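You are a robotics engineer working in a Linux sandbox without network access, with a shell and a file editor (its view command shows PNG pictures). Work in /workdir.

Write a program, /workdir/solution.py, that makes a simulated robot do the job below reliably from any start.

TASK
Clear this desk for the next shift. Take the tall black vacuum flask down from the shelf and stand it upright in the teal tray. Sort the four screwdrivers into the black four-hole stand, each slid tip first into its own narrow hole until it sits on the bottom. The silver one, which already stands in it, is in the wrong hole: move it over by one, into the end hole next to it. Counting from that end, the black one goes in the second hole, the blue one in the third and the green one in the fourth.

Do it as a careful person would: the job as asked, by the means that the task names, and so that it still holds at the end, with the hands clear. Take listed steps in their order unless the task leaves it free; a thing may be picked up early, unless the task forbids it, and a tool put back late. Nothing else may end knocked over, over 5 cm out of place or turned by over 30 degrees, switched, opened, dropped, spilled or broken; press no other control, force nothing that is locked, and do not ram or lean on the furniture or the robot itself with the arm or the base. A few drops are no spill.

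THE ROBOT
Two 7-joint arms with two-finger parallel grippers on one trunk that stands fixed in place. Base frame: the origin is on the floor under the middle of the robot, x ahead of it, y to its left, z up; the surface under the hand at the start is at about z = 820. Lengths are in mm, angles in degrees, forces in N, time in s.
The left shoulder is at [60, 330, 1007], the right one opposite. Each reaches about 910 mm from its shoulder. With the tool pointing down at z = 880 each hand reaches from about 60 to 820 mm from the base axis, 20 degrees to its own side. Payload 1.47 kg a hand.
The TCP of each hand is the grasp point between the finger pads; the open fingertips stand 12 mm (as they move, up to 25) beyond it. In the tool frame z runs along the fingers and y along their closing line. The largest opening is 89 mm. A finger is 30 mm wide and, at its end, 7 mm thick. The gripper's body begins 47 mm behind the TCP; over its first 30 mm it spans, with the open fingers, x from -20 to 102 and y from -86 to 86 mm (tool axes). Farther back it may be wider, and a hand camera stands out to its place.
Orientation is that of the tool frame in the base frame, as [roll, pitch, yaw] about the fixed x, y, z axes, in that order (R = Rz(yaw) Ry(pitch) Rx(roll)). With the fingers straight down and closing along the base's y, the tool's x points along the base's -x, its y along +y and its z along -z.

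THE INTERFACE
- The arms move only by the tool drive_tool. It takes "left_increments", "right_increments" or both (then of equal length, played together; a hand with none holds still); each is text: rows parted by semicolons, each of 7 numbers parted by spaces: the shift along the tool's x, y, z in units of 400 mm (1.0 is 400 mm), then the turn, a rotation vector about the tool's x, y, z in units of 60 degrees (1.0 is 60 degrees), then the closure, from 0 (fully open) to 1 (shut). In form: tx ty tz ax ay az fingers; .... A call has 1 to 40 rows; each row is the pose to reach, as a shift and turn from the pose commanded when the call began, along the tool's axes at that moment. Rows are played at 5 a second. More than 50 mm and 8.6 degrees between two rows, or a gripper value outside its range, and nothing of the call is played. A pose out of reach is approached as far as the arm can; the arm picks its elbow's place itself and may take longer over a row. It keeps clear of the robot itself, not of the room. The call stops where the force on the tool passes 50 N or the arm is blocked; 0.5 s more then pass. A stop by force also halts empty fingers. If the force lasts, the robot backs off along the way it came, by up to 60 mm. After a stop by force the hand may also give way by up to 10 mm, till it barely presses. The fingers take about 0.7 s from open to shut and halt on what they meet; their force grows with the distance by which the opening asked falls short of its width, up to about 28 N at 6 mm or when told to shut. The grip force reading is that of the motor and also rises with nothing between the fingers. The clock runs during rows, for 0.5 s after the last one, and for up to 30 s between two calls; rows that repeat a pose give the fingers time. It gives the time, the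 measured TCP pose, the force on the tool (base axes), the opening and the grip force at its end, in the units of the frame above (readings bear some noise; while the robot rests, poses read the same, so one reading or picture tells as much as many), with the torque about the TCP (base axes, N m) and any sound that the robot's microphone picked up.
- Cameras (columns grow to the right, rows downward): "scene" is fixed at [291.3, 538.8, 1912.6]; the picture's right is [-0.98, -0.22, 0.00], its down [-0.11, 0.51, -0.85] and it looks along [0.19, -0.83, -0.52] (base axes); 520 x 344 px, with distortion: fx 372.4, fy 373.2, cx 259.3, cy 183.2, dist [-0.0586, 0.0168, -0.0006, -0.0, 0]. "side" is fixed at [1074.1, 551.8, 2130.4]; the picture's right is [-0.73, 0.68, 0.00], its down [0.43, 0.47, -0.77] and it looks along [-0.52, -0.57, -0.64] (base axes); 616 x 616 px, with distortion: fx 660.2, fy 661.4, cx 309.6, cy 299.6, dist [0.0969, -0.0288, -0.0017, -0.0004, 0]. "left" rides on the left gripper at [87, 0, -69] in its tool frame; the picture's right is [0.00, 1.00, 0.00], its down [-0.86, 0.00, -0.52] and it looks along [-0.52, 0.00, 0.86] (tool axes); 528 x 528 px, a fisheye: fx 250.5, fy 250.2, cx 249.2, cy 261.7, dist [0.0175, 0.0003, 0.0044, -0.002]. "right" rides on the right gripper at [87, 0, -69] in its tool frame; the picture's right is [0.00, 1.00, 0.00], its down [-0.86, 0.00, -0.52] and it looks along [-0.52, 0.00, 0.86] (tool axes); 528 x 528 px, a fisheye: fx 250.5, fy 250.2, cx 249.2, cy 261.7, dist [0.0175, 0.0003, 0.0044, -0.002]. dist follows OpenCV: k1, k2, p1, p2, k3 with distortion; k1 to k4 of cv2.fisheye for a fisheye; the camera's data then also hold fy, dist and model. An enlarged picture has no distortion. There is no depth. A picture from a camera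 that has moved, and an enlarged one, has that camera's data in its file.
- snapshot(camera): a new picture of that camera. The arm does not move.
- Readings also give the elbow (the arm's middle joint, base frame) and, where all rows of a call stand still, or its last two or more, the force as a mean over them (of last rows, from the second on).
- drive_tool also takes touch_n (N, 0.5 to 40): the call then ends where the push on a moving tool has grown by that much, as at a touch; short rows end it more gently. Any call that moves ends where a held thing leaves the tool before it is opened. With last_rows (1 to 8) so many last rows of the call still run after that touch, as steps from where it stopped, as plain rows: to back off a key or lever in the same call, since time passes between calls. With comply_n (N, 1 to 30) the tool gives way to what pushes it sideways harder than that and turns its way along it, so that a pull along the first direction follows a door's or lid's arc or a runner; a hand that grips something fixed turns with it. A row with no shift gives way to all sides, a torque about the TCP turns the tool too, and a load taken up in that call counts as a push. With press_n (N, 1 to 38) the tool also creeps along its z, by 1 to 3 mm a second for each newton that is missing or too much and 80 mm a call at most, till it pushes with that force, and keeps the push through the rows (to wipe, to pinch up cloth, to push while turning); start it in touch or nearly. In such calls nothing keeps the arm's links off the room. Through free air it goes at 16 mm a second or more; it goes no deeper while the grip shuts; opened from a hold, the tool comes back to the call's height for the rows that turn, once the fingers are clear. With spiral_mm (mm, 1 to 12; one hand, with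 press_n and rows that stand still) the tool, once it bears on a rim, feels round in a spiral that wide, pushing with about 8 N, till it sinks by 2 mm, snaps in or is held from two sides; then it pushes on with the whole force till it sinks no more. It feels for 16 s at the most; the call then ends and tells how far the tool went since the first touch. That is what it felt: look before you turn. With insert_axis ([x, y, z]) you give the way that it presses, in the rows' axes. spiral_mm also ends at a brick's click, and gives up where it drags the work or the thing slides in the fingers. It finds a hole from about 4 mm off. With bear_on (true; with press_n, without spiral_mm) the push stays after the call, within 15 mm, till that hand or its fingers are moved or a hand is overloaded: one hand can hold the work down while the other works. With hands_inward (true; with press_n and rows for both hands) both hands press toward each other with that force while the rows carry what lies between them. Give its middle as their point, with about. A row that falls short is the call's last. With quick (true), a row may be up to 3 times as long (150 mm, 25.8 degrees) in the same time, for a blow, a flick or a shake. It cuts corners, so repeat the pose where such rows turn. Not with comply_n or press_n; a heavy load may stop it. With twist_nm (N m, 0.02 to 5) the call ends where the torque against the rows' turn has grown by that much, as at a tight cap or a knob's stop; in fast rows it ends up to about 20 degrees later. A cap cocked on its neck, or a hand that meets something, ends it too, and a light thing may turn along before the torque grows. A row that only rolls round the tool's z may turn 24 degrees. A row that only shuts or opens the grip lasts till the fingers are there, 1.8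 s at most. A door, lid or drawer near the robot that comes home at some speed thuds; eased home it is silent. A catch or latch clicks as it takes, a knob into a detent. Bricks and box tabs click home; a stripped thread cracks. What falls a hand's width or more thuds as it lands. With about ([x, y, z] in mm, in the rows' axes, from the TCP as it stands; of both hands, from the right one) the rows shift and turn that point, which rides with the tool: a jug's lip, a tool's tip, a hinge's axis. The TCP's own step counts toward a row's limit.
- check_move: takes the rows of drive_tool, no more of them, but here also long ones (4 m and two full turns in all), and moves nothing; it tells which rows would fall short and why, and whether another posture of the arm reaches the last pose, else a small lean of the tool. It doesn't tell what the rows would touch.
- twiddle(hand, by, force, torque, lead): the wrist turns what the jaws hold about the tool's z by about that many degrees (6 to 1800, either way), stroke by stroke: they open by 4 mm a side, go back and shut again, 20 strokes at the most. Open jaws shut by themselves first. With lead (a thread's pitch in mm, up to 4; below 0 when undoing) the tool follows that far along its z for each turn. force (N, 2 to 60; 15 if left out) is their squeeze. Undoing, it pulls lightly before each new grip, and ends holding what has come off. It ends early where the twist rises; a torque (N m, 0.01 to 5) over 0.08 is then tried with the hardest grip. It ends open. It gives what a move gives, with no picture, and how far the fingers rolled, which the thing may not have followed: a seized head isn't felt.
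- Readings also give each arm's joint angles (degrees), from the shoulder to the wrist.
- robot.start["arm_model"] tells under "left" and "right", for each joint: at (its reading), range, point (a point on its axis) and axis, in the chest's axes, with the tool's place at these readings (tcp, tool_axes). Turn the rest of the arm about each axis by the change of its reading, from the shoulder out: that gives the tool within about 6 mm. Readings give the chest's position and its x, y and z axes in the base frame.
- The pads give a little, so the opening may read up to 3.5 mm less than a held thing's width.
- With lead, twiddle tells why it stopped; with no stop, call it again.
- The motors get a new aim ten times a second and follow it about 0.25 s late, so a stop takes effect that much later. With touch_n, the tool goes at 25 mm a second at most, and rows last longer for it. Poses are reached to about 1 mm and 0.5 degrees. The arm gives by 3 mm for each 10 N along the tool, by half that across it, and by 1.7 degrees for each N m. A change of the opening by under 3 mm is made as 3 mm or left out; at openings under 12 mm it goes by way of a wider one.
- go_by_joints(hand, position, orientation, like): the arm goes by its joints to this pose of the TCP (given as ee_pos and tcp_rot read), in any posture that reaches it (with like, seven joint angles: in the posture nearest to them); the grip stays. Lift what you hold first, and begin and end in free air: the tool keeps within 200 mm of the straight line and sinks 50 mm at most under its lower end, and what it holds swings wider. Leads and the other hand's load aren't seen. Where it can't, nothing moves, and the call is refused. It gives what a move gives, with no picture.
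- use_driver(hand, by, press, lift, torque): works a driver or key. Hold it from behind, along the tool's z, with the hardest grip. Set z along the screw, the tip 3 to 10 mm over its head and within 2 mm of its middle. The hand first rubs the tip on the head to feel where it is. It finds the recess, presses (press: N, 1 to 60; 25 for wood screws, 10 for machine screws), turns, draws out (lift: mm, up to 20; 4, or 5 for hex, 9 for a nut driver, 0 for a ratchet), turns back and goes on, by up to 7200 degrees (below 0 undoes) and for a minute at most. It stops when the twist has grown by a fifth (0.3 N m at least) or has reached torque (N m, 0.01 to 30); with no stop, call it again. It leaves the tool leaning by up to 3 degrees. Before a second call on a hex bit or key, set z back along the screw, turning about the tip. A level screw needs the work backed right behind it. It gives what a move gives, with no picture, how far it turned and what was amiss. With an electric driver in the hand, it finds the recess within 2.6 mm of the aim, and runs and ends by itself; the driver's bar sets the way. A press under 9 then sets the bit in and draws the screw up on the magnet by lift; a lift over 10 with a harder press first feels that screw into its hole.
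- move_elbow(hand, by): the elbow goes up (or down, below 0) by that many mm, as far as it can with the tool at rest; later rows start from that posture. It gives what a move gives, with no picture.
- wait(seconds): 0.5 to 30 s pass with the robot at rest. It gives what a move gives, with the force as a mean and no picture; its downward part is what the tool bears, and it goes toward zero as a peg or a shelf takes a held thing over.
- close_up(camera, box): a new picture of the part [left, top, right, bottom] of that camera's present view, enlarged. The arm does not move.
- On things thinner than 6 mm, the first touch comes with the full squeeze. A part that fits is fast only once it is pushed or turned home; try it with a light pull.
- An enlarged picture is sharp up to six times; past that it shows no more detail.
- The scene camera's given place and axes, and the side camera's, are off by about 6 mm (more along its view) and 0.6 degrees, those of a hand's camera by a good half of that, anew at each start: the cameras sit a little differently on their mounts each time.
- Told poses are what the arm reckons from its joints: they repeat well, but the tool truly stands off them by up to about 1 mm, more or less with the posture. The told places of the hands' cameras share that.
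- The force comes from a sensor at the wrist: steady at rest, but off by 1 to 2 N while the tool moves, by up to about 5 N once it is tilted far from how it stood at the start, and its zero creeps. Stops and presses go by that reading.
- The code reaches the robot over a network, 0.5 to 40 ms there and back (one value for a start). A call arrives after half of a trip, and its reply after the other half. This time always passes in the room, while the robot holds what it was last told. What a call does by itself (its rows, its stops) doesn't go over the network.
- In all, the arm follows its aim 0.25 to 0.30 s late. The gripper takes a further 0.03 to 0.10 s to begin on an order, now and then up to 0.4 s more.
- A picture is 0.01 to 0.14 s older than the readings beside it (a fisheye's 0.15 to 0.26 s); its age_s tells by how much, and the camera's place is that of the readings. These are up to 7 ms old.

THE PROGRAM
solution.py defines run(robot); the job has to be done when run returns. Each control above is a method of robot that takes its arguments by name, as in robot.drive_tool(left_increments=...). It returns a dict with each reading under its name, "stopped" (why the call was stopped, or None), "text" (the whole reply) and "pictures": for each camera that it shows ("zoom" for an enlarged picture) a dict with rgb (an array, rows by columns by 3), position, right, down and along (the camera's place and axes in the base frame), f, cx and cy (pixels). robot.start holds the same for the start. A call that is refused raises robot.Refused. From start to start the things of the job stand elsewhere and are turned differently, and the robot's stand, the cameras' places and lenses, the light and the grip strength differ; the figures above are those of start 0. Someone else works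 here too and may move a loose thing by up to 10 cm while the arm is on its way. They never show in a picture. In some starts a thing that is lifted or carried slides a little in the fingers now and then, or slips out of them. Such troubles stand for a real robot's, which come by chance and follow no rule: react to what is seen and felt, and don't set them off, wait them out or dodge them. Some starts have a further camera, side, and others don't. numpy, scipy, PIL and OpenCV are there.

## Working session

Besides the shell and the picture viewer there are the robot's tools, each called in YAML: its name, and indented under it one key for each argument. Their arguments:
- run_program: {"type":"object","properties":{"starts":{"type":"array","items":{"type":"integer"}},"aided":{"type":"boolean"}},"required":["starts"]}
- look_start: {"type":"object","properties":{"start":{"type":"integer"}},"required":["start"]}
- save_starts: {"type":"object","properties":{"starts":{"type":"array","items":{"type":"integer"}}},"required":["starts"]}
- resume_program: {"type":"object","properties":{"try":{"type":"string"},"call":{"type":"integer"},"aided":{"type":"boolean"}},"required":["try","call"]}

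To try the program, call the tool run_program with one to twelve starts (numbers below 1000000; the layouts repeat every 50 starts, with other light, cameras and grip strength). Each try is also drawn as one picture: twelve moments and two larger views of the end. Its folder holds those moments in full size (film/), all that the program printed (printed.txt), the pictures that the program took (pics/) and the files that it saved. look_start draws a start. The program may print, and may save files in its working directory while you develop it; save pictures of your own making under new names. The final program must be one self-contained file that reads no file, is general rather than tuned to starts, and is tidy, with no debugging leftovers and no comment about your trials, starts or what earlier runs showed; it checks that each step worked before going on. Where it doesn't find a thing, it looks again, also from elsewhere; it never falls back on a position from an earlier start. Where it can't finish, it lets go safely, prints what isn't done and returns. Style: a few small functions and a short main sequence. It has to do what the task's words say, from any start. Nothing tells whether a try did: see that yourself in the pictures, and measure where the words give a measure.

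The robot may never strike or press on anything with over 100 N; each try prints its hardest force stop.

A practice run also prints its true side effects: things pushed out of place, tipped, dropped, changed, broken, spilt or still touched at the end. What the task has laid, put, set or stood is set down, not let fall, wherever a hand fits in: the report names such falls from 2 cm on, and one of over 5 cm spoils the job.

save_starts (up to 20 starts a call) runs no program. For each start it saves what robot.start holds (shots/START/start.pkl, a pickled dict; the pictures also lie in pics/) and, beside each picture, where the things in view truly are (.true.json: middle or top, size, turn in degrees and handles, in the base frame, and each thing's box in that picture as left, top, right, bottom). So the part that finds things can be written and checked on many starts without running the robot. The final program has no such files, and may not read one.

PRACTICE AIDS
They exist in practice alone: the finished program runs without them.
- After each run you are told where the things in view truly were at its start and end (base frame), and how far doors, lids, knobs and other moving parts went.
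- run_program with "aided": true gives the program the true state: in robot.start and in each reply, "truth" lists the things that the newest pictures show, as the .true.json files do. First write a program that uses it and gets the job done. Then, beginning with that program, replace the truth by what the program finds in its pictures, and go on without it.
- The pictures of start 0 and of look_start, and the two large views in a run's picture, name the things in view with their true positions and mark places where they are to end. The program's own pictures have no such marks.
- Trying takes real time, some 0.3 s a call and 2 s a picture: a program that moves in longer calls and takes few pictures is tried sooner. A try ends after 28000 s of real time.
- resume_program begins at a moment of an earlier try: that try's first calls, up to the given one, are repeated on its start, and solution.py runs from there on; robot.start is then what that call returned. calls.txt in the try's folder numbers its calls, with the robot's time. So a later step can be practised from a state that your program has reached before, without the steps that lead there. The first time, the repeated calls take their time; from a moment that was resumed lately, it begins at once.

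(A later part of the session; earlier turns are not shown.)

View /workdir/v/m.png

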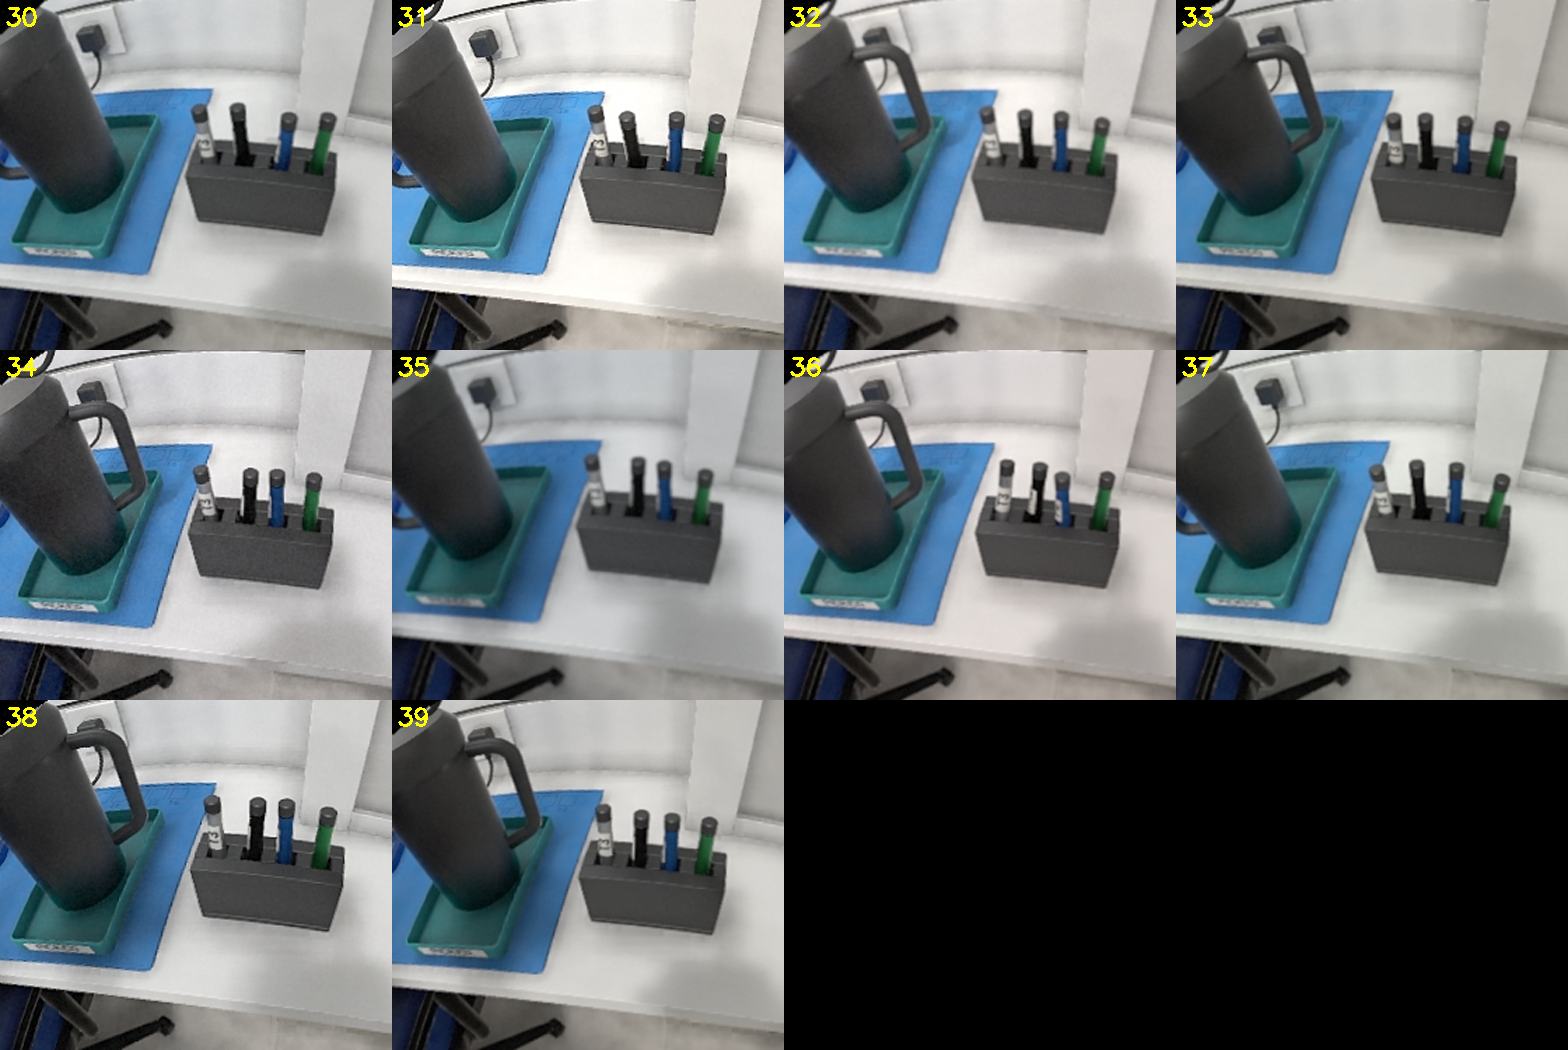

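run_program:
  starts: [40,41,42,43,44,45,46,47,48,49]

```text
start 40: the program ran to its end; ended at 305 s after 198 calls; force stops 0; side effects: none; picture: runs/030_start40/film.png
truly, at the start (base frame, mm): vacuum flask middle [511.0, -709.0, 1416.0], turned 64.0 degrees; job tray middle [771.0, -346.0, 836.0], turned -135.0 degrees; screwdriver middle [622.0, -471.0, 890.0], turned -135.0 degrees; desk stand hole one top [640.0, -449.0, 828.0], turned -135.0 degrees; screwdriver middle [473.0, -515.0, 826.0], turned -135.0 degrees; desk stand hole two top [619.0, -470.0, 828.0], turned -135.0 degrees; screwdriver middle [437.0, -550.0, 826.0], turned -135.0 degrees; desk stand hole three top [598.0, -491.0, 828.0], turned -135.0 degrees; screwdriver middle [402.0, -586.0, 826.0], turned -135.0 degrees; desk stand hole four top [576.0, -513.0, 828.0], turned -135.0 degrees; solder reel middle [226.0, -1117.0, 1353.0], turned -135.0 degrees; ceramic fuse middle [64.0, -771.0, 824.0], turned -115.0 degrees; solder reel middle [226.0, -1117.0, 1379.0], turned -95.0 degrees; lithium cell middle [230.0, -930.0, 852.0], turned -135.0 degrees; contact plate middle [106.0, -884.0, 832.0], turned -135.0 degrees
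truly, at the end (base frame, mm): vacuum flask middle [785.0, -319.0, 934.0], turned 64.0 degrees; job tray middle [771.0, -347.0, 836.0], turned -135.0 degrees; screwdriver middle [640.0, -446.0, 890.0], turned -138.0 degrees; desk stand hole one top [640.0, -449.0, 828.0], turned -135.0 degrees; screwdriver middle [619.0, -472.0, 890.0], turned 96.0 degrees; desk stand hole two top [619.0, -470.0, 828.0], turned -135.0 degrees; screwdriver middle [598.0, -494.0, 890.0], turned 162.0 degrees; desk stand hole three top [598.0, -491.0, 828.0], turned -135.0 degrees; screwdriver middle [579.0, -512.0, 890.0], turned 69.0 degrees; desk stand hole four top [577.0, -512.0, 828.0], turned -135.0 degrees; screwdriver stand middle [609.0, -480.0, 857.0], turned -135.0 degrees; hot air wand cord middle [743.0, -375.0, 1198.0]; shelf power supply power switch middle [659.0, -410.0, 1335.0], turned to 12.0 degrees (shut -12.0, open 12.0); shelf power supply voltage dial middle [645.0, -415.0, 1374.0], turned to 120.0 degrees (shut 0.0, open 240.0)
truly, parts that move: shelf power supply power switch turns from -12 (shut) to 12 (open) degrees: 12 at the start, 12 to 12 on the way, 12 at the end; shelf power supply voltage dial turns from 0 (shut) to 240 (open) degrees: 120 at the start, 120 to 120 on the way, 120 at the end; wide rework station iron heat dial turns from 0 (shut) to 240 (open) degrees: 0 at the start, 0 to 0 on the way, 0 at the end; shelf power supply output button slides from 0 (shut) to 3 (open) mm: -0 at the start, -0 to -0 on the way, -0 at the end; light bar wall switch turns from -12 (shut) to 12 (open) degrees: 12 at the start, 12 to 12 on the way, 12 at the end; stereo microscope focus knob turns from 0 (shut) to 240 (open) degrees: 0 at the start, 0 to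 0 on the way, 0 at the end; stereo microscope ring light switch turns from -12 (shut) to 12 (open) degrees: -12 at the start, -12 to -12 on the way, -12 at the end; wide rework station iron switch turns from -12 (shut) to 12 (open) degrees: -12 at the start, -12 to -12 on the way, -12 at the end
Done: the flask stands in the tray and the screwdrivers are sorted.

start 41: the program ran to its end; ended at 299 s after 198 calls; force stops 0; side effects: none; picture: runs/030_start41/film.png
truly, at the start (base frame, mm): vacuum flask middle [488.0, -711.0, 1416.0], turned -142.0 degrees; job tray middle [771.0, -346.0, 836.0], turned -135.0 degrees; screwdriver middle [622.0, -471.0, 890.0], turned -135.0 degrees; desk stand hole one top [640.0, -449.0, 828.0], turned -135.0 degrees; screwdriver middle [473.0, -515.0, 826.0], turned -135.0 degrees; desk stand hole two top [619.0, -470.0, 828.0], turned -135.0 degrees; screwdriver middle [437.0, -550.0, 826.0], turned -135.0 degrees; desk stand hole three top [598.0, -491.0, 828.0], turned -135.0 degrees; screwdriver middle [402.0, -586.0, 826.0], turned -135.0 degrees; desk stand hole four top [576.0, -513.0, 828.0], turned -135.0 degrees; light bar wall switch middle [398.0, -879.0, 1067.0], turned to 12.0 degrees (shut -12.0, open 12.0); solder reel middle [226.0, -1117.0, 1353.0], turned -135.0 degrees; ceramic fuse middle [64.0, -771.0, 824.0], turned -115.0 degrees; solder reel middle [226.0, -1117.0, 1379.0], turned -95.0 degrees; lithium cell middle [230.0, -930.0, 852.0], turned -135.0 degrees; contact plate middle [106.0, -884.0, 832.0], turned -135.0 degrees
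truly, at the end (base frame, mm): vacuum flask middle [736.0, -345.0, 934.0], turned -114.0 degrees; job tray middle [771.0, -346.0, 836.0], turned -135.0 degrees; screwdriver middle [640.0, -446.0, 890.0], turned -137.0 degrees; desk stand hole one top [640.0, -449.0, 828.0], turned -135.0 degrees; screwdriver middle [619.0, -467.0, 890.0], turned 130.0 degrees; desk stand hole two top [619.0, -470.0, 828.0], turned -135.0 degrees; screwdriver middle [595.0, -491.0, 890.0], turned 116.0 degrees; desk stand hole three top [598.0, -491.0, 828.0], turned -135.0 degrees; screwdriver middle [577.0, -510.0, 890.0], turned 70.0 degrees; desk stand hole four top [576.0, -513.0, 828.0], turned -135.0 degrees; screwdriver stand middle [608.0, -481.0, 857.0], turned -135.0 degrees; hot air wand cord middle [742.0, -375.0, 1198.0]; shelf power supply power switch middle [659.0, -410.0, 1335.0], turned to 12.0 degrees (shut -12.0, open 12.0); shelf power supply output button middle [611.0, -459.0, 1378.0], slid to -0.0 (shut 0.0, open 3.0); shelf power supply voltage dial middle [645.0, -415.0, 1374.0], turned to 120.0 degrees (shut 0.0, open 240.0)
truly, parts that move: light bar wall switch turns from -12 (shut) to 12 (open) degrees: 12 at the start, 12 to 12 on the way, 12 at the end; shelf power supply output button slides from 0 (shut) to 3 (open) mm: -0 at the start, -0 to -0 on the way, -0 at the end; shelf power supply power switch turns from -12 (shut) to 12 (open) degrees: 12 at the start, 12 to 12 on the way, 12 at the end; shelf power supply voltage dial turns from 0 (shut) to 240 (open) degrees: 120 at the start, 120 to 120 on the way, 120 at the end; wide rework station iron heat dial turns from 0 (shut) to 240 (open) degrees: 0 at the start, 0 to 0 on the way, 0 at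 the end; stereo microscope focus knob turns from 0 (shut) to 240 (open) degrees: 0 at the start, 0 to 0 on the way, 0 at the end; stereo microscope ring light switch turns from -12 (shut) to 12 (open) degrees: -12 at the start, -12 to -12 on the way, -12 at the end; wide rework station iron switch turns from -12 (shut) to 12 (open) degrees: -12 at the start, -12 to -12 on the way, -12 at the end
Done: the flask stands in the tray and the screwdrivers are sorted.

start 42: the program ran to its end; ended at 0 s after 0 calls; force stops 0; side effects: none; picture: runs/030_start42/film.png
truly, at the start (base frame, mm): vacuum flask middle [585.0, 569.0, 1416.0], turned 138.0 degrees; job tray middle [276.0, 771.0, 836.0], turned -45.0 degrees; screwdriver middle [400.0, 622.0, 890.0], turned -45.0 degrees; desk stand hole one top [378.0, 640.0, 828.0], turned -45.0 degrees; screwdriver middle [444.0, 473.0, 826.0], turned -45.0 degrees; desk stand hole two top [400.0, 619.0, 828.0], turned -45.0 degrees; screwdriver middle [480.0, 437.0, 826.0], turned -45.0 degrees; desk stand hole three top [421.0, 598.0, 828.0], turned -45.0 degrees; screwdriver middle [515.0, 402.0, 826.0], turned -45.0 degrees; desk stand hole four top [442.0, 576.0, 828.0], turned -45.0 degrees; hot air wand cord middle [304.0, 743.0, 1198.0]; soldering iron cord middle [246.0, 828.0, 1330.0]; wide rework station iron switch middle [270.0, 815.0, 1340.0], turned to -12.0 degrees (shut -12.0, open 12.0); wide rework station hot air switch middle [224.0, 861.0, 1340.0], turned to -12.0 degrees (shut -12.0, open 12.0); shelf power supply power switch middle [339.0, 659.0, 1335.0], turned to 12.0 degrees (shut -12.0, open 12.0); wide rework station iron heat dial middle [292.0, 784.0, 1374.0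], turned to 0.0 degrees (shut 0.0, open 240.0)
truly, at the end (base frame, mm): vacuum flask middle [585.0, 569.0, 1416.0], turned 138.0 degrees; job tray middle [276.0, 771.0, 836.0], turned -45.0 degrees; screwdriver middle [400.0, 622.0, 890.0], turned -45.0 degrees; desk stand hole one top [378.0, 640.0, 828.0], turned -45.0 degrees; screwdriver middle [444.0, 473.0, 826.0], turned -45.0 degrees; desk stand hole two top [400.0, 619.0, 828.0], turned -45.0 degrees; screwdriver middle [480.0, 437.0, 826.0], turned -45.0 degrees; desk stand hole three top [421.0, 598.0, 828.0], turned -45.0 degrees; screwdriver middle [515.0, 402.0, 826.0], turned -45.0 degrees; desk stand hole four top [442.0, 576.0, 828.0], turned -45.0 degrees; hot air wand cord middle [304.0, 743.0, 1198.0]; soldering iron cord middle [246.0, 828.0, 1330.0]; wide rework station iron switch middle [270.0, 815.0, 1340.0], turned to -12.0 degrees (shut -12.0, open 12.0); wide rework station hot air switch middle [224.0, 861.0, 1340.0], turned to -12.0 degrees (shut -12.0, open 12.0); shelf power supply power switch middle [339.0, 659.0, 1335.0], turned to 12.0 degrees (shut -12.0, open 12.0); wide rework station iron heat dial middle [292.0, 784.0, 1374.0], turned to 0.0 degrees (shut 0.0, open 240.0)
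truly, parts that move: wide rework station iron switch turns from -12 (shut) to 12 (open) degrees: -12 at the start, -12 to -12 on the way, -12 at the end; wide rework station hot air switch turns from -12 (shut) to 12 (open) degrees: -12 at the start, -12 to -12 on the way, -12 at the end; shelf power supply power switch turns from -12 (shut) to 12 (open) degrees: 12 at the start, 12 to 12 on the way, 12 at the end; wide rework station iron heat dial turns from 0 (shut) to 240 (open) degrees: 0 at the start, 0 to 0 on the way, 0 at the end
Trouble: the right hand has no place to look from.
Trouble: the right hand has no place to look from.
Trouble: the right hand has no place to look from.
Not done: flask, silver screwdriver, black screwdriver, blue screwdriver, green screwdriver.

start 43: the program ran to its end; ended at 318 s after 206 calls; force stops 0; side effects: none; picture: runs/030_start43/film.png
truly, at the start (base frame, mm): vacuum flask middle [498.0, -736.0, 1416.0], turned -113.0 degrees; job tray middle [771.0, -346.0, 836.0], turned -135.0 degrees; screwdriver middle [622.0, -471.0, 890.0], turned -135.0 degrees; desk stand hole one top [640.0, -449.0, 828.0], turned -135.0 degrees; screwdriver middle [473.0, -515.0, 826.0], turned -135.0 degrees; desk stand hole two top [619.0, -470.0, 828.0], turned -135.0 degrees; screwdriver middle [437.0, -550.0, 826.0], turned -135.0 degrees; desk stand hole three top [598.0, -491.0, 828.0], turned -135.0 degrees; screwdriver middle [402.0, -586.0, 826.0], turned -135.0 degrees; desk stand hole four top [576.0, -513.0, 828.0], turned -135.0 degrees; light bar wall switch middle [398.0, -879.0, 1067.0], turned to 12.0 degrees (shut -12.0, open 12.0); solder reel middle [226.0, -1117.0, 1353.0],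 turned -135.0 degrees; ceramic fuse middle [64.0, -771.0, 824.0], turned -115.0 degrees; solder reel middle [226.0, -1117.0, 1379.0], turned -95.0 degrees; lithium cell middle [230.0, -930.0, 852.0], turned -135.0 degrees; contact plate middle [106.0, -884.0, 832.0], turned -135.0 degrees
truly, at the end (base frame, mm): vacuum flask middle [759.0, -363.0, 934.0], turned -119.0 degrees; job tray middle [771.0, -346.0, 836.0], turned -135.0 degrees; screwdriver middle [642.0, -450.0, 890.0], turned -139.0 degrees; desk stand hole one top [640.0, -449.0, 828.0], turned -134.0 degrees; screwdriver middle [620.0, -470.0, 890.0], turned 131.0 degrees; desk stand hole two top [619.0, -471.0, 828.0], turned -134.0 degrees; screwdriver middle [597.0, -495.0, 890.0], turned 131.0 degrees; desk stand hole three top [598.0, -492.0, 828.0], turned -134.0 degrees; screwdriver middle [576.0, -516.0, 890.0], turned 70.0 degrees; desk stand hole four top [577.0, -514.0, 828.0], turned -134.0 degrees; screwdriver stand middle [608.0, -481.0, 857.0], turned -134.0 degrees; hot air wand cord middle [742.0, -375.0, 1198.0]; shelf power supply power switch middle [659.0, -410.0, 1335.0], turned to 12.0 degrees (shut -12.0, open 12.0); shelf power supply output button middle [611.0, -459.0, 1378.0], slid to -0.0 (shut 0.0, open 3.0); shelf power supply voltage dial middle [645.0, -415.0, 1374.0], turned to 120.0 degrees (shut 0.0, open 240.0)
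truly, parts that move: light bar wall switch turns from -12 (shut) to 12 (open) degrees: 12 at the start, 12 to 12 on the way, 12 at the end; shelf power supply output button slides from 0 (shut) to 3 (open) mm: -0 at the start, -0 to -0 on the way, -0 at the end; shelf power supply power switch turns from -12 (shut) to 12 (open) degrees: 12 at the start, 12 to 12 on the way, 12 at the end; shelf power supply voltage dial turns from 0 (shut) to 240 (open) degrees: 120 at the start, 120 to 120 on the way, 120 at the end; wide rework station iron heat dial turns from 0 (shut) to 240 (open) degrees: 0 at the start, 0 to 0 on the way, 0 at the end; stereo microscope focus knob turns from 0 (shut) to 240 (open) degrees: 0 at the start, 0 to 0 on the way, 0 at the end; stereo microscope ring light switch turns from -12 (shut) to 12 (open) degrees: -12 at the start, -12 to -12 on the way, -12 at the end; wide rework station iron switch turns from -12 (shut) to 12 (open) degrees: -12 at the start, -12 to -12 on the way, -12 at the end
Done: the flask stands in the tray and the screwdrivers are sorted.

start 44: the program ran to its end; ended at 379 s after 251 calls; force stops 0; side effects: none; picture: runs/030_start44/film.png
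truly, at the start (base frame, mm): vacuum flask middle [520.0, -712.0, 1416.0], turned 8.0 degrees; job tray middle [771.0, -346.0, 836.0], turned -135.0 degrees; screwdriver middle [622.0, -471.0, 890.0], turned -135.0 degrees; desk stand hole one top [640.0, -449.0, 828.0], turned -135.0 degrees; screwdriver middle [473.0, -515.0, 826.0], turned -135.0 degrees; desk stand hole two top [619.0, -470.0, 828.0], turned -135.0 degrees; screwdriver middle [437.0, -550.0, 826.0], turned -135.0 degrees; desk stand hole three top [598.0, -491.0, 828.0], turned -135.0 degrees; screwdriver middle [402.0, -586.0, 826.0], turned -135.0 degrees; desk stand hole four top [576.0, -513.0, 828.0], turned -135.0 degrees; solder reel middle [226.0, -1117.0, 1353.0], turned -135.0 degrees; ceramic fuse middle [64.0, -771.0, 824.0], turned -115.0 degrees; solder reel middle [226.0, -1117.0, 1379.0], turned -95.0 degrees; lithium cell middle [230.0, -930.0, 852.0], turned -135.0 degrees; contact plate middle [106.0, -884.0, 832.0], turned -135.0 degrees
truly, at the end (base frame, mm): vacuum flask middle [784.0, -314.0, 934.0], turned 65.0 degrees; job tray middle [772.0, -346.0, 836.0], turned -135.0 degrees; screwdriver middle [643.0, -450.0, 890.0], turned -140.0 degrees; desk stand hole one top [640.0, -450.0, 828.0], turned -135.0 degrees; screwdriver middle [619.0, -468.0, 890.0], turned 130.0 degrees; desk stand hole two top [618.0, -471.0, 828.0], turned -135.0 degrees; screwdriver middle [595.0, -492.0, 890.0], turned 116.0 degrees; desk stand hole three top [597.0, -492.0, 828.0], turned -135.0 degrees; screwdriver middle [576.0, -516.0, 890.0], turned 70.0 degrees; desk stand hole four top [576.0, -513.0, 828.0], turned -135.0 degrees; screwdriver stand middle [608.0, -481.0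, 857.0], turned -135.0 degrees; hot air wand cord middle [743.0, -375.0, 1198.0]; shelf power supply power switch middle [659.0, -410.0, 1335.0], turned to 12.0 degrees (shut -12.0, open 12.0); shelf power supply output button middle [611.0, -459.0, 1378.0], slid to -0.0 (shut 0.0, open 3.0); shelf power supply voltage dial middle [645.0, -415.0, 1374.0], turned to 120.0 degrees (shut 0.0, open 240.0)
truly, parts that move: shelf power supply output button slides from 0 (shut) to 3 (open) mm: -0 at the start, -0 to -0 on the way, -0 at the end; shelf power supply power switch turns from -12 (shut) to 12 (open) degrees: 12 at the start, 12 to 12 on the way, 12 at the end; shelf power supply voltage dial turns from 0 (shut) to 240 (open) degrees: 120 at the start, 120 to 120 on the way, 120 at the end; wide rework station iron heat dial turns from 0 (shut) to 240 (open) degrees: 0 at the start, 0 to 0 on the way, 0 at the end; light bar wall switch turns from -12 (shut) to 12 (open) degrees: 12 at the start, 12 to 12 on the way, 12 at the end; stereo microscope focus knob turns from 0 (shut) to 240 (open) degrees: 0 at the start, 0 to 0 on the way, 0 at the end; stereo microscope ring light switch turns from -12 (shut) to 12 (open) degrees: -12 at the start, -12 to -12 on the way, -12 at the end; wide rework station iron switch turns from -12 (shut) to 12 (open) degrees: -12 at the start, -12 to -12 on the way, -12 at the end
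Done: the flask stands in the tray and the screwdrivers are sorted.

start 45: the program ran to its end; ended at 0 s after 0 calls; force stops 0; side effects: none; picture: runs/030_start45/film.png
truly, at the start (base frame, mm): vacuum flask middle [843.0, 275.0, 1416.0], turned -87.0 degrees; job tray middle [790.0, 600.0, 836.0], turned -90.0 degrees; screwdriver middle [772.0, 407.0, 890.0], turned -90.0 degrees; desk stand hole one top [770.0, 435.0, 828.0], turned -90.0 degrees; screwdriver middle [698.0, 270.0, 826.0], turned -90.0 degrees; desk stand hole two top [770.0, 405.0, 828.0], turned -90.0 degrees; screwdriver middle [698.0, 220.0, 826.0], turned -90.0 degrees; desk stand hole three top [770.0, 375.0, 828.0], turned -90.0 degrees; screwdriver middle [698.0, 170.0, 826.0], turned -90.0 degrees; desk stand hole four top [770.0, 345.0, 828.0], turned -90.0 degrees
truly, at the end (base frame, mm): vacuum flask middle [843.0, 275.0, 1416.0], turned -87.0 degrees; job tray middle [790.0, 600.0, 836.0], turned -90.0 degrees; screwdriver middle [772.0, 407.0, 890.0], turned -90.0 degrees; desk stand hole one top [770.0, 435.0, 828.0], turned -90.0 degrees; screwdriver middle [698.0, 270.0, 826.0], turned -90.0 degrees; desk stand hole two top [770.0, 405.0, 828.0], turned -90.0 degrees; screwdriver middle [698.0, 220.0, 826.0], turned -90.0 degrees; desk stand hole three top [770.0, 375.0, 828.0], turned -90.0 degrees; screwdriver middle [698.0, 170.0, 826.0], turned -90.0 degrees; desk stand hole four top [770.0, 345.0, 828.0], turned -90.0 degrees
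Trouble: the right hand has no place to look from.
Trouble: the right hand has no place to look from.
Trouble: the right hand has no place to look from.
Not done: flask, silver screwdriver, black screwdriver, blue screwdriver, green screwdriver.

start 46: the program ran to its end; ended at 301 s after 196 calls; force stops 0; side effects: none; picture: runs/030_start46/film.png
truly, at the start (base frame, mm): vacuum flask middle [712.0, -87.0, 1416.0], turned -63.0 degrees; job tray middle [640.0, 250.0, 836.0], turned -90.0 degrees; screwdriver middle [622.0, 57.0, 890.0], turned -90.0 degrees; desk stand hole one top [620.0, 85.0, 828.0], turned -90.0 degrees; screwdriver middle [548.0, -80.0, 826.0], turned -90.0 degrees; desk stand hole two top [620.0, 55.0, 828.0], turned -90.0 degrees; screwdriver middle [548.0, -130.0, 826.0], turned -90.0 degrees; desk stand hole three top [620.0, 25.0, 828.0], turned -90.0 degrees; screwdriver middle [548.0, -180.0, 826.0], turned -90.0 degrees; desk stand hole four top [620.0, -5.0, 828.0], turned -90.0 degrees; hot air wand cord middle [640.0, 210.0, 1198.0]; soldering iron cord middle [659.0, 311.0, 1330.0]; wide rework station hot air switch middle [667.0, 350.0, 1340.0], turned to -12.0 degrees (shut -12.0, open 12.0); shelf power supply power switch middle [606.0, 126.0, 1335.0], turned to 12.0 degrees (shut -12.0, open 12.0); wide rework station air flow dial middle [661.0, 318.0, 1374.0], turned to 120.0 degrees (shut 0.0, open 240.0); wide rework station air heat dial middle [661.0, 388.0, 1374.0], turned to 120.0 degrees (shut 0.0, open 240.0)
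truly, at the end (base frame, mm): vacuum flask middle [652.0, 232.0, 934.0], turned -72.0 degrees; job tray middle [640.0, 250.0, 836.0], turned -90.0 degrees; screwdriver middle [621.0, 87.0, 890.0], turned -92.0 degrees; desk stand hole one top [620.0, 85.0, 828.0], turned -90.0 degrees; screwdriver middle [618.0, 53.0, 890.0], turned 174.0 degrees; desk stand hole two top [620.0, 55.0, 828.0], turned -90.0 degrees; screwdriver middle [618.0, 23.0, 890.0], turned 175.0 degrees; desk stand hole three top [620.0, 25.0, 828.0], turned -90.0 degrees; screwdriver middle [620.0, -6.0, 890.0], turned 116.0 degrees; desk stand hole four top [620.0, -5.0, 828.0], turned -90.0 degrees; screwdriver stand middle [620.0, 40.0, 857.0], turned -90.0 degrees; hot air wand cord middle [640.0, 210.0, 1198.0]; soldering iron cord middle [659.0, 311.0, 1330.0]; wide rework station hot air switch middle [667.0, 350.0, 1340.0], turned to -12.0 degrees (shut -12.0, open 12.0); shelf power supply power switch middle [606.0, 126.0, 1335.0], turned to 12.0 degrees (shut -12.0, open 12.0); wide rework station air flow dial middle [661.0, 318.0, 1374.0], turned to 120.0 degrees (shut 0.0, open 240.0)
truly, parts that move: wide rework station hot air switch turns from -12 (shut) to 12 (open) degrees: -12 at the start, -12 to -12 on the way, -12 at the end; shelf power supply power switch turns from -12 (shut) to 12 (open) degrees: 12 at the start, 12 to 12 on the way, 12 at the end; wide rework station air flow dial turns from 0 (shut) to 240 (open) degrees: 120 at the start, 120 to 120 on the way, 120 at the end; wide rework station air heat dial turns from 0 (shut) to 240 (open) degrees: 120 at the start, 120 to 120 on the way, 120 at the end; shelf power supply output button slides from 0 (shut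) to 3 (open) mm: -0 at the start, -0 to -0 on the way, -0 at the end; shelf power supply voltage dial turns from 0 (shut) to 240 (open) degrees: 120 at the start, 120 to 120 on the way, 120 at the end; stereo microscope focus knob turns from 0 (shut) to 240 (open) degrees: 0 at the start, 0 to 0 on the way, 0 at the end; stereo microscope ring light switch turns from -12 (shut) to 12 (open) degrees: -12 at the start, -12 to -12 on the way, -12 at the end
Done: the flask stands in the tray and the screwdrivers are sorted.

start 47: the program ran to its end; ended at 330 s after 212 calls; force stops 0; side effects: none; picture: runs/030_start47/film.png
truly, at the start (base frame, mm): vacuum flask middle [368.0, -643.0, 1416.0], turned -120.0 degrees; job tray middle [629.0, -276.0, 836.0], turned -135.0 degrees; screwdriver middle [480.0, -400.0, 890.0], turned -135.0 degrees; desk stand hole one top [499.0, -378.0, 828.0], turned -135.0 degrees; screwdriver middle [331.0, -444.0, 826.0], turned -135.0 degrees; desk stand hole two top [477.0, -400.0, 828.0], turned -135.0 degrees; screwdriver middle [296.0, -480.0, 826.0], turned -135.0 degrees; desk stand hole three top [456.0, -421.0, 828.0], turned -135.0 degrees; screwdriver middle [260.0, -515.0, 826.0], turned -135.0 degrees; desk stand hole four top [435.0, -442.0, 828.0], turned -135.0 degrees; light bar wall switch middle [257.0, -809.0, 1067.0], turned to 12.0 degrees (shut -12.0, open 12.0); shelf power supply output button middle [470.0, -388.0, 1378.0], slid to -0.0 (shut 0.0, open 3.0)
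truly, at the end (base frame, mm): vacuum flask middle [622.0, -292.0, 934.0], turned -114.0 degrees; job tray middle [629.0, -276.0, 836.0], turned -135.0 degrees; screwdriver middle [501.0, -379.0, 890.0], turned -137.0 degrees; desk stand hole one top [499.0, -378.0, 828.0], turned -135.0 degrees; screwdriver middle [480.0, -399.0, 890.0], turned 130.0 degrees; desk stand hole two top [477.0, -400.0, 828.0], turned -135.0 degrees; screwdriver middle [456.0, -423.0, 890.0], turned 131.0 degrees; desk stand hole three top [456.0, -421.0, 828.0], turned -135.0 degrees; screwdriver middle [432.0, -442.0, 890.0], turned 81.0 degrees; desk stand hole four top [435.0, -442.0, 828.0], turned -135.0 degrees; screwdriver stand middle [467.0, -410.0, 857.0], turned -135.0 degrees; hot air wand cord middle [601.0, -304.0, 1198.0]; shelf power supply power switch middle [517.0, -339.0, 1335.0], turned to 12.0 degrees (shut -12.0, open 12.0); shelf power supply output button middle [470.0, -388.0, 1378.0], slid to -0.0 (shut 0.0, open 3.0); shelf power supply voltage dial middle [504.0, -344.0, 1374.0], turned to 120.0 degrees (shut 0.0, open 240.0)
truly, parts that move: light bar wall switch turns from -12 (shut) to 12 (open) degrees: 12 at the start, 12 to 12 on the way, 12 at the end; shelf power supply output button slides from 0 (shut) to 3 (open) mm: -0 at the start, -0 to -0 on the way, -0 at the end; shelf power supply power switch turns from -12 (shut) to 12 (open) degrees: 12 at the start, 12 to 12 on the way, 12 at the end; shelf power supply voltage dial turns from 0 (shut) to 240 (open) degrees: 120 at the start, 120 to 120 on the way, 120 at the end; wide rework station iron heat dial turns from 0 (shut) to 240 (open) degrees: 0 at the start, 0 to 0 on the way, 0 at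 the end; stereo microscope focus knob turns from 0 (shut) to 240 (open) degrees: 0 at the start, 0 to 0 on the way, 0 at the end; stereo microscope ring light switch turns from -12 (shut) to 12 (open) degrees: -12 at the start, -12 to -12 on the way, -12 at the end; wide rework station iron switch turns from -12 (shut) to 12 (open) degrees: -12 at the start, -12 to -12 on the way, -12 at the end
Done: the flask stands in the tray and the screwdrivers are sorted.

start 48: the program ran to its end; ended at 356 s after 237 calls; force stops 0; side effects: none; picture: runs/030_start48/film.png
truly, at the start (base frame, mm): vacuum flask middle [492.0, -752.0, 1416.0], turned -104.0 degrees; job tray middle [771.0, -346.0, 836.0], turned -135.0 degrees; screwdriver middle [622.0, -471.0, 890.0], turned -135.0 degrees; desk stand hole one top [640.0, -449.0, 828.0], turned -135.0 degrees; screwdriver middle [473.0, -515.0, 826.0], turned -135.0 degrees; desk stand hole two top [619.0, -470.0, 828.0], turned -135.0 degrees; screwdriver middle [437.0, -550.0, 826.0], turned -135.0 degrees; desk stand hole three top [598.0, -491.0, 828.0], turned -135.0 degrees; screwdriver middle [402.0, -586.0, 826.0], turned -135.0 degrees; desk stand hole four top [576.0, -513.0, 828.0], turned -135.0 degrees; light bar wall switch middle [398.0, -879.0, 1067.0], turned to 12.0 degrees (shut -12.0, open 12.0); solder reel middle [226.0, -1117.0, 1353.0], turned -135.0 degrees; ceramic fuse middle [64.0, -771.0, 824.0], turned -115.0 degrees; solder reel middle [226.0, -1117.0, 1379.0], turned -95.0 degrees; lithium cell middle [230.0, -930.0, 852.0], turned -135.0 degrees; contact plate middle [106.0, -884.0, 832.0], turned -135.0 degrees
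truly, at the end (base frame, mm): vacuum flask middle [762.0, -365.0, 934.0], turned -113.0 degrees; job tray middle [771.0, -346.0, 836.0], turned -135.0 degrees; screwdriver middle [643.0, -452.0, 890.0], turned -137.0 degrees; desk stand hole one top [642.0, -449.0, 828.0], turned -135.0 degrees; screwdriver middle [618.0, -471.0, 890.0], turned 130.0 degrees; desk stand hole two top [621.0, -471.0, 828.0], turned -135.0 degrees; screwdriver middle [598.0, -491.0, 890.0], turned 129.0 degrees; desk stand hole three top [599.0, -492.0, 828.0], turned -135.0 degrees; screwdriver middle [579.0, -510.0, 890.0], turned 70.0 degrees; desk stand hole four top [578.0, -513.0, 828.0], turned -135.0 degrees; screwdriver stand middle [610.0, -481.0, 857.0], turned -135.0 degrees; hot air wand cord middle [742.0, -375.0, 1198.0]; shelf power supply power switch middle [659.0, -410.0, 1335.0], turned to 12.0 degrees (shut -12.0, open 12.0); shelf power supply output button middle [611.0, -459.0, 1378.0], slid to -0.0 (shut 0.0, open 3.0); shelf power supply voltage dial middle [645.0, -415.0, 1374.0], turned to 120.0 degrees (shut 0.0, open 240.0)
truly, parts that move: light bar wall switch turns from -12 (shut) to 12 (open) degrees: 12 at the start, 12 to 12 on the way, 12 at the end; shelf power supply output button slides from 0 (shut) to 3 (open) mm: -0 at the start, -0 to -0 on the way, -0 at the end; shelf power supply power switch turns from -12 (shut) to 12 (open) degrees: 12 at the start, 12 to 12 on the way, 12 at the end; shelf power supply voltage dial turns from 0 (shut) to 240 (open) degrees: 120 at the start, 120 to 120 on the way, 120 at the end; wide rework station iron heat dial turns from 0 (shut) to 240 (open) degrees: 0 at the start, 0 to 0 on the way, 0 at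 the end; stereo microscope focus knob turns from 0 (shut) to 240 (open) degrees: 0 at the start, 0 to 0 on the way, 0 at the end; stereo microscope ring light switch turns from -12 (shut) to 12 (open) degrees: -12 at the start, -12 to -12 on the way, -12 at the end; wide rework station iron switch turns from -12 (shut) to 12 (open) degrees: -12 at the start, -12 to -12 on the way, -12 at the end
Done: the flask stands in the tray and the screwdrivers are sorted.

start 49: the program ran to its end; ended at 326 s after 204 calls; force stops 0; side effects: none; picture: runs/030_start49/film.png
truly, at the start (base frame, mm): vacuum flask middle [505.0, -709.0, 1416.0], turned 64.0 degrees; job tray middle [771.0, -346.0, 836.0], turned -135.0 degrees; screwdriver middle [622.0, -471.0, 890.0], turned -135.0 degrees; desk stand hole one top [640.0, -449.0, 828.0], turned -135.0 degrees; screwdriver middle [473.0, -515.0, 826.0], turned -135.0 degrees; desk stand hole two top [619.0, -470.0, 828.0], turned -135.0 degrees; screwdriver middle [437.0, -550.0, 826.0], turned -135.0 degrees; desk stand hole three top [598.0, -491.0, 828.0], turned -135.0 degrees; screwdriver middle [402.0, -586.0, 826.0], turned -135.0 degrees; desk stand hole four top [576.0, -513.0, 828.0], turned -135.0 degrees; light bar wall switch middle [398.0, -879.0, 1067.0], turned to 12.0 degrees (shut -12.0, open 12.0); solder reel middle [226.0, -1117.0, 1353.0], turned -135.0 degrees; ceramic fuse middle [64.0, -771.0, 824.0], turned -115.0 degrees; solder reel middle [226.0, -1117.0, 1379.0], turned -95.0 degrees; lithium cell middle [230.0, -930.0, 852.0], turned -135.0 degrees; contact plate middle [106.0, -884.0, 832.0], turned -135.0 degrees
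truly, at the end (base frame, mm): vacuum flask middle [779.0, -318.0, 934.0], turned 67.0 degrees; job tray middle [771.0, -347.0, 836.0], turned -135.0 degrees; screwdriver middle [637.0, -450.0, 890.0], turned -140.0 degrees; desk stand hole one top [640.0, -450.0, 828.0], turned -134.0 degrees; screwdriver middle [617.0, -473.0, 890.0], turned 131.0 degrees; desk stand hole two top [619.0, -472.0, 828.0], turned -134.0 degrees; screwdriver middle [595.0, -493.0, 890.0], turned 102.0 degrees; desk stand hole three top [598.0, -493.0, 828.0], turned -134.0 degrees; screwdriver middle [576.0, -516.0, 890.0], turned 59.0 degrees; desk stand hole four top [577.0, -515.0, 828.0], turned -134.0 degrees; screwdriver stand middle [608.0, -482.0, 857.0], turned -134.0 degrees; hot air wand cord middle [742.0, -375.0, 1198.0]; shelf power supply power switch middle [659.0, -410.0, 1335.0], turned to 12.0 degrees (shut -12.0, open 12.0); shelf power supply voltage dial middle [645.0, -415.0, 1374.0], turned to 120.0 degrees (shut 0.0, open 240.0)
truly, parts that move: light bar wall switch turns from -12 (shut) to 12 (open) degrees: 12 at the start, 12 to 12 on the way, 12 at the end; shelf power supply power switch turns from -12 (shut) to 12 (open) degrees: 12 at the start, 12 to 12 on the way, 12 at the end; shelf power supply voltage dial turns from 0 (shut) to 240 (open) degrees: 120 at the start, 120 to 120 on the way, 120 at the end; wide rework station iron heat dial turns from 0 (shut) to 240 (open) degrees: 0 at the start, 0 to 0 on the way, 0 at the end; wide rework station iron switch turns from -12 (shut) to 12 (open) degrees: -12 at the start, -12 to -12 on the way, -12 at the end; shelf power supply output button slides from 0 (shut) to 3 (open) mm: -0 at the start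, -0 to -0 on the way, -0 at the end; stereo microscope focus knob turns from 0 (shut) to 240 (open) degrees: 0 at the start, 0 to 0 on the way, 0 at the end
Done: the flask stands in the tray and the screwdrivers are sorted.
```

save_starts:
  starts: [30,31,32,33,34,35,36,37,38,39,40,41,42,43,44,45,46,47,48,49]

```text
shots/30: start.pkl, pics/000_scene.true.json, pics/000_right.true.json, pics/000_left.true.json, pics/000_side.true.json
shots/31: start.pkl, pics/000_scene.true.json, pics/000_right.true.json, pics/000_left.true.json, pics/000_side.true.json
shots/32: start.pkl, pics/000_scene.true.json, pics/000_right.true.json, pics/000_left.true.json, pics/000_side.true.json
shots/33: start.pkl, pics/000_scene.true.json, pics/000_right.true.json, pics/000_left.true.json, pics/000_side.true.json
shots/34: start.pkl, pics/000_scene.true.json, pics/000_right.true.json, pics/000_left.true.json, pics/000_side.true.json
shots/35: start.pkl, pics/000_scene.true.json, pics/000_right.true.json, pics/000_left.true.json, pics/000_side.true.json
shots/36: start.pkl, pics/000_scene.true.json, pics/000_right.true.json, pics/000_left.true.json, pics/000_side.true.json
shots/37: start.pkl, pics/000_scene.true.json, pics/000_right.true.json, pics/000_left.true.json, pics/000_side.true.json
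shots/38: start.pkl, pics/000_scene.true.json, pics/000_right.true.json, pics/000_left.true.json, pics/000_side.true.json
shots/39: start.pkl, pics/000_scene.true.json, pics/000_right.true.json, pics/000_left.true.json, pics/000_side.true.json
shots/40: start.pkl, pics/000_scene.true.json, pics/000_right.true.json, pics/000_left.true.json, pics/000_side.true.json
shots/41: start.pkl, pics/000_scene.true.json, pics/000_right.true.json, pics/000_left.true.json, pics/000_side.true.json
shots/42: start.pkl, pics/000_scene.true.json, pics/000_right.true.json, pics/000_left.true.json, pics/000_side.true.json
shots/43: start.pkl, pics/000_scene.true.json, pics/000_right.true.json, pics/000_left.true.json, pics/000_side.true.json
shots/44: start.pkl, pics/000_scene.true.json, pics/000_right.true.json, pics/000_left.true.json, pics/000_side.true.json
shots/45: start.pkl, pics/000_scene.true.json, pics/000_right.true.json, pics/000_left.true.json, pics/000_side.true.json
shots/46: start.pkl, pics/000_scene.true.json, pics/000_right.true.json, pics/000_left.true.json, pics/000_side.true.json
shots/47: start.pkl, pics/000_scene.true.json, pics/000_right.true.json, pics/000_left.true.json, pics/000_side.true.json
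shots/48: start.pkl, pics/000_scene.true.json, pics/000_right.true.json, pics/000_left.true.json, pics/000_side.true.json
shots/49: start.pkl, pics/000_scene.true.json, pics/000_right.true.json, pics/000_left.true.json, pics/000_side.true.json
```

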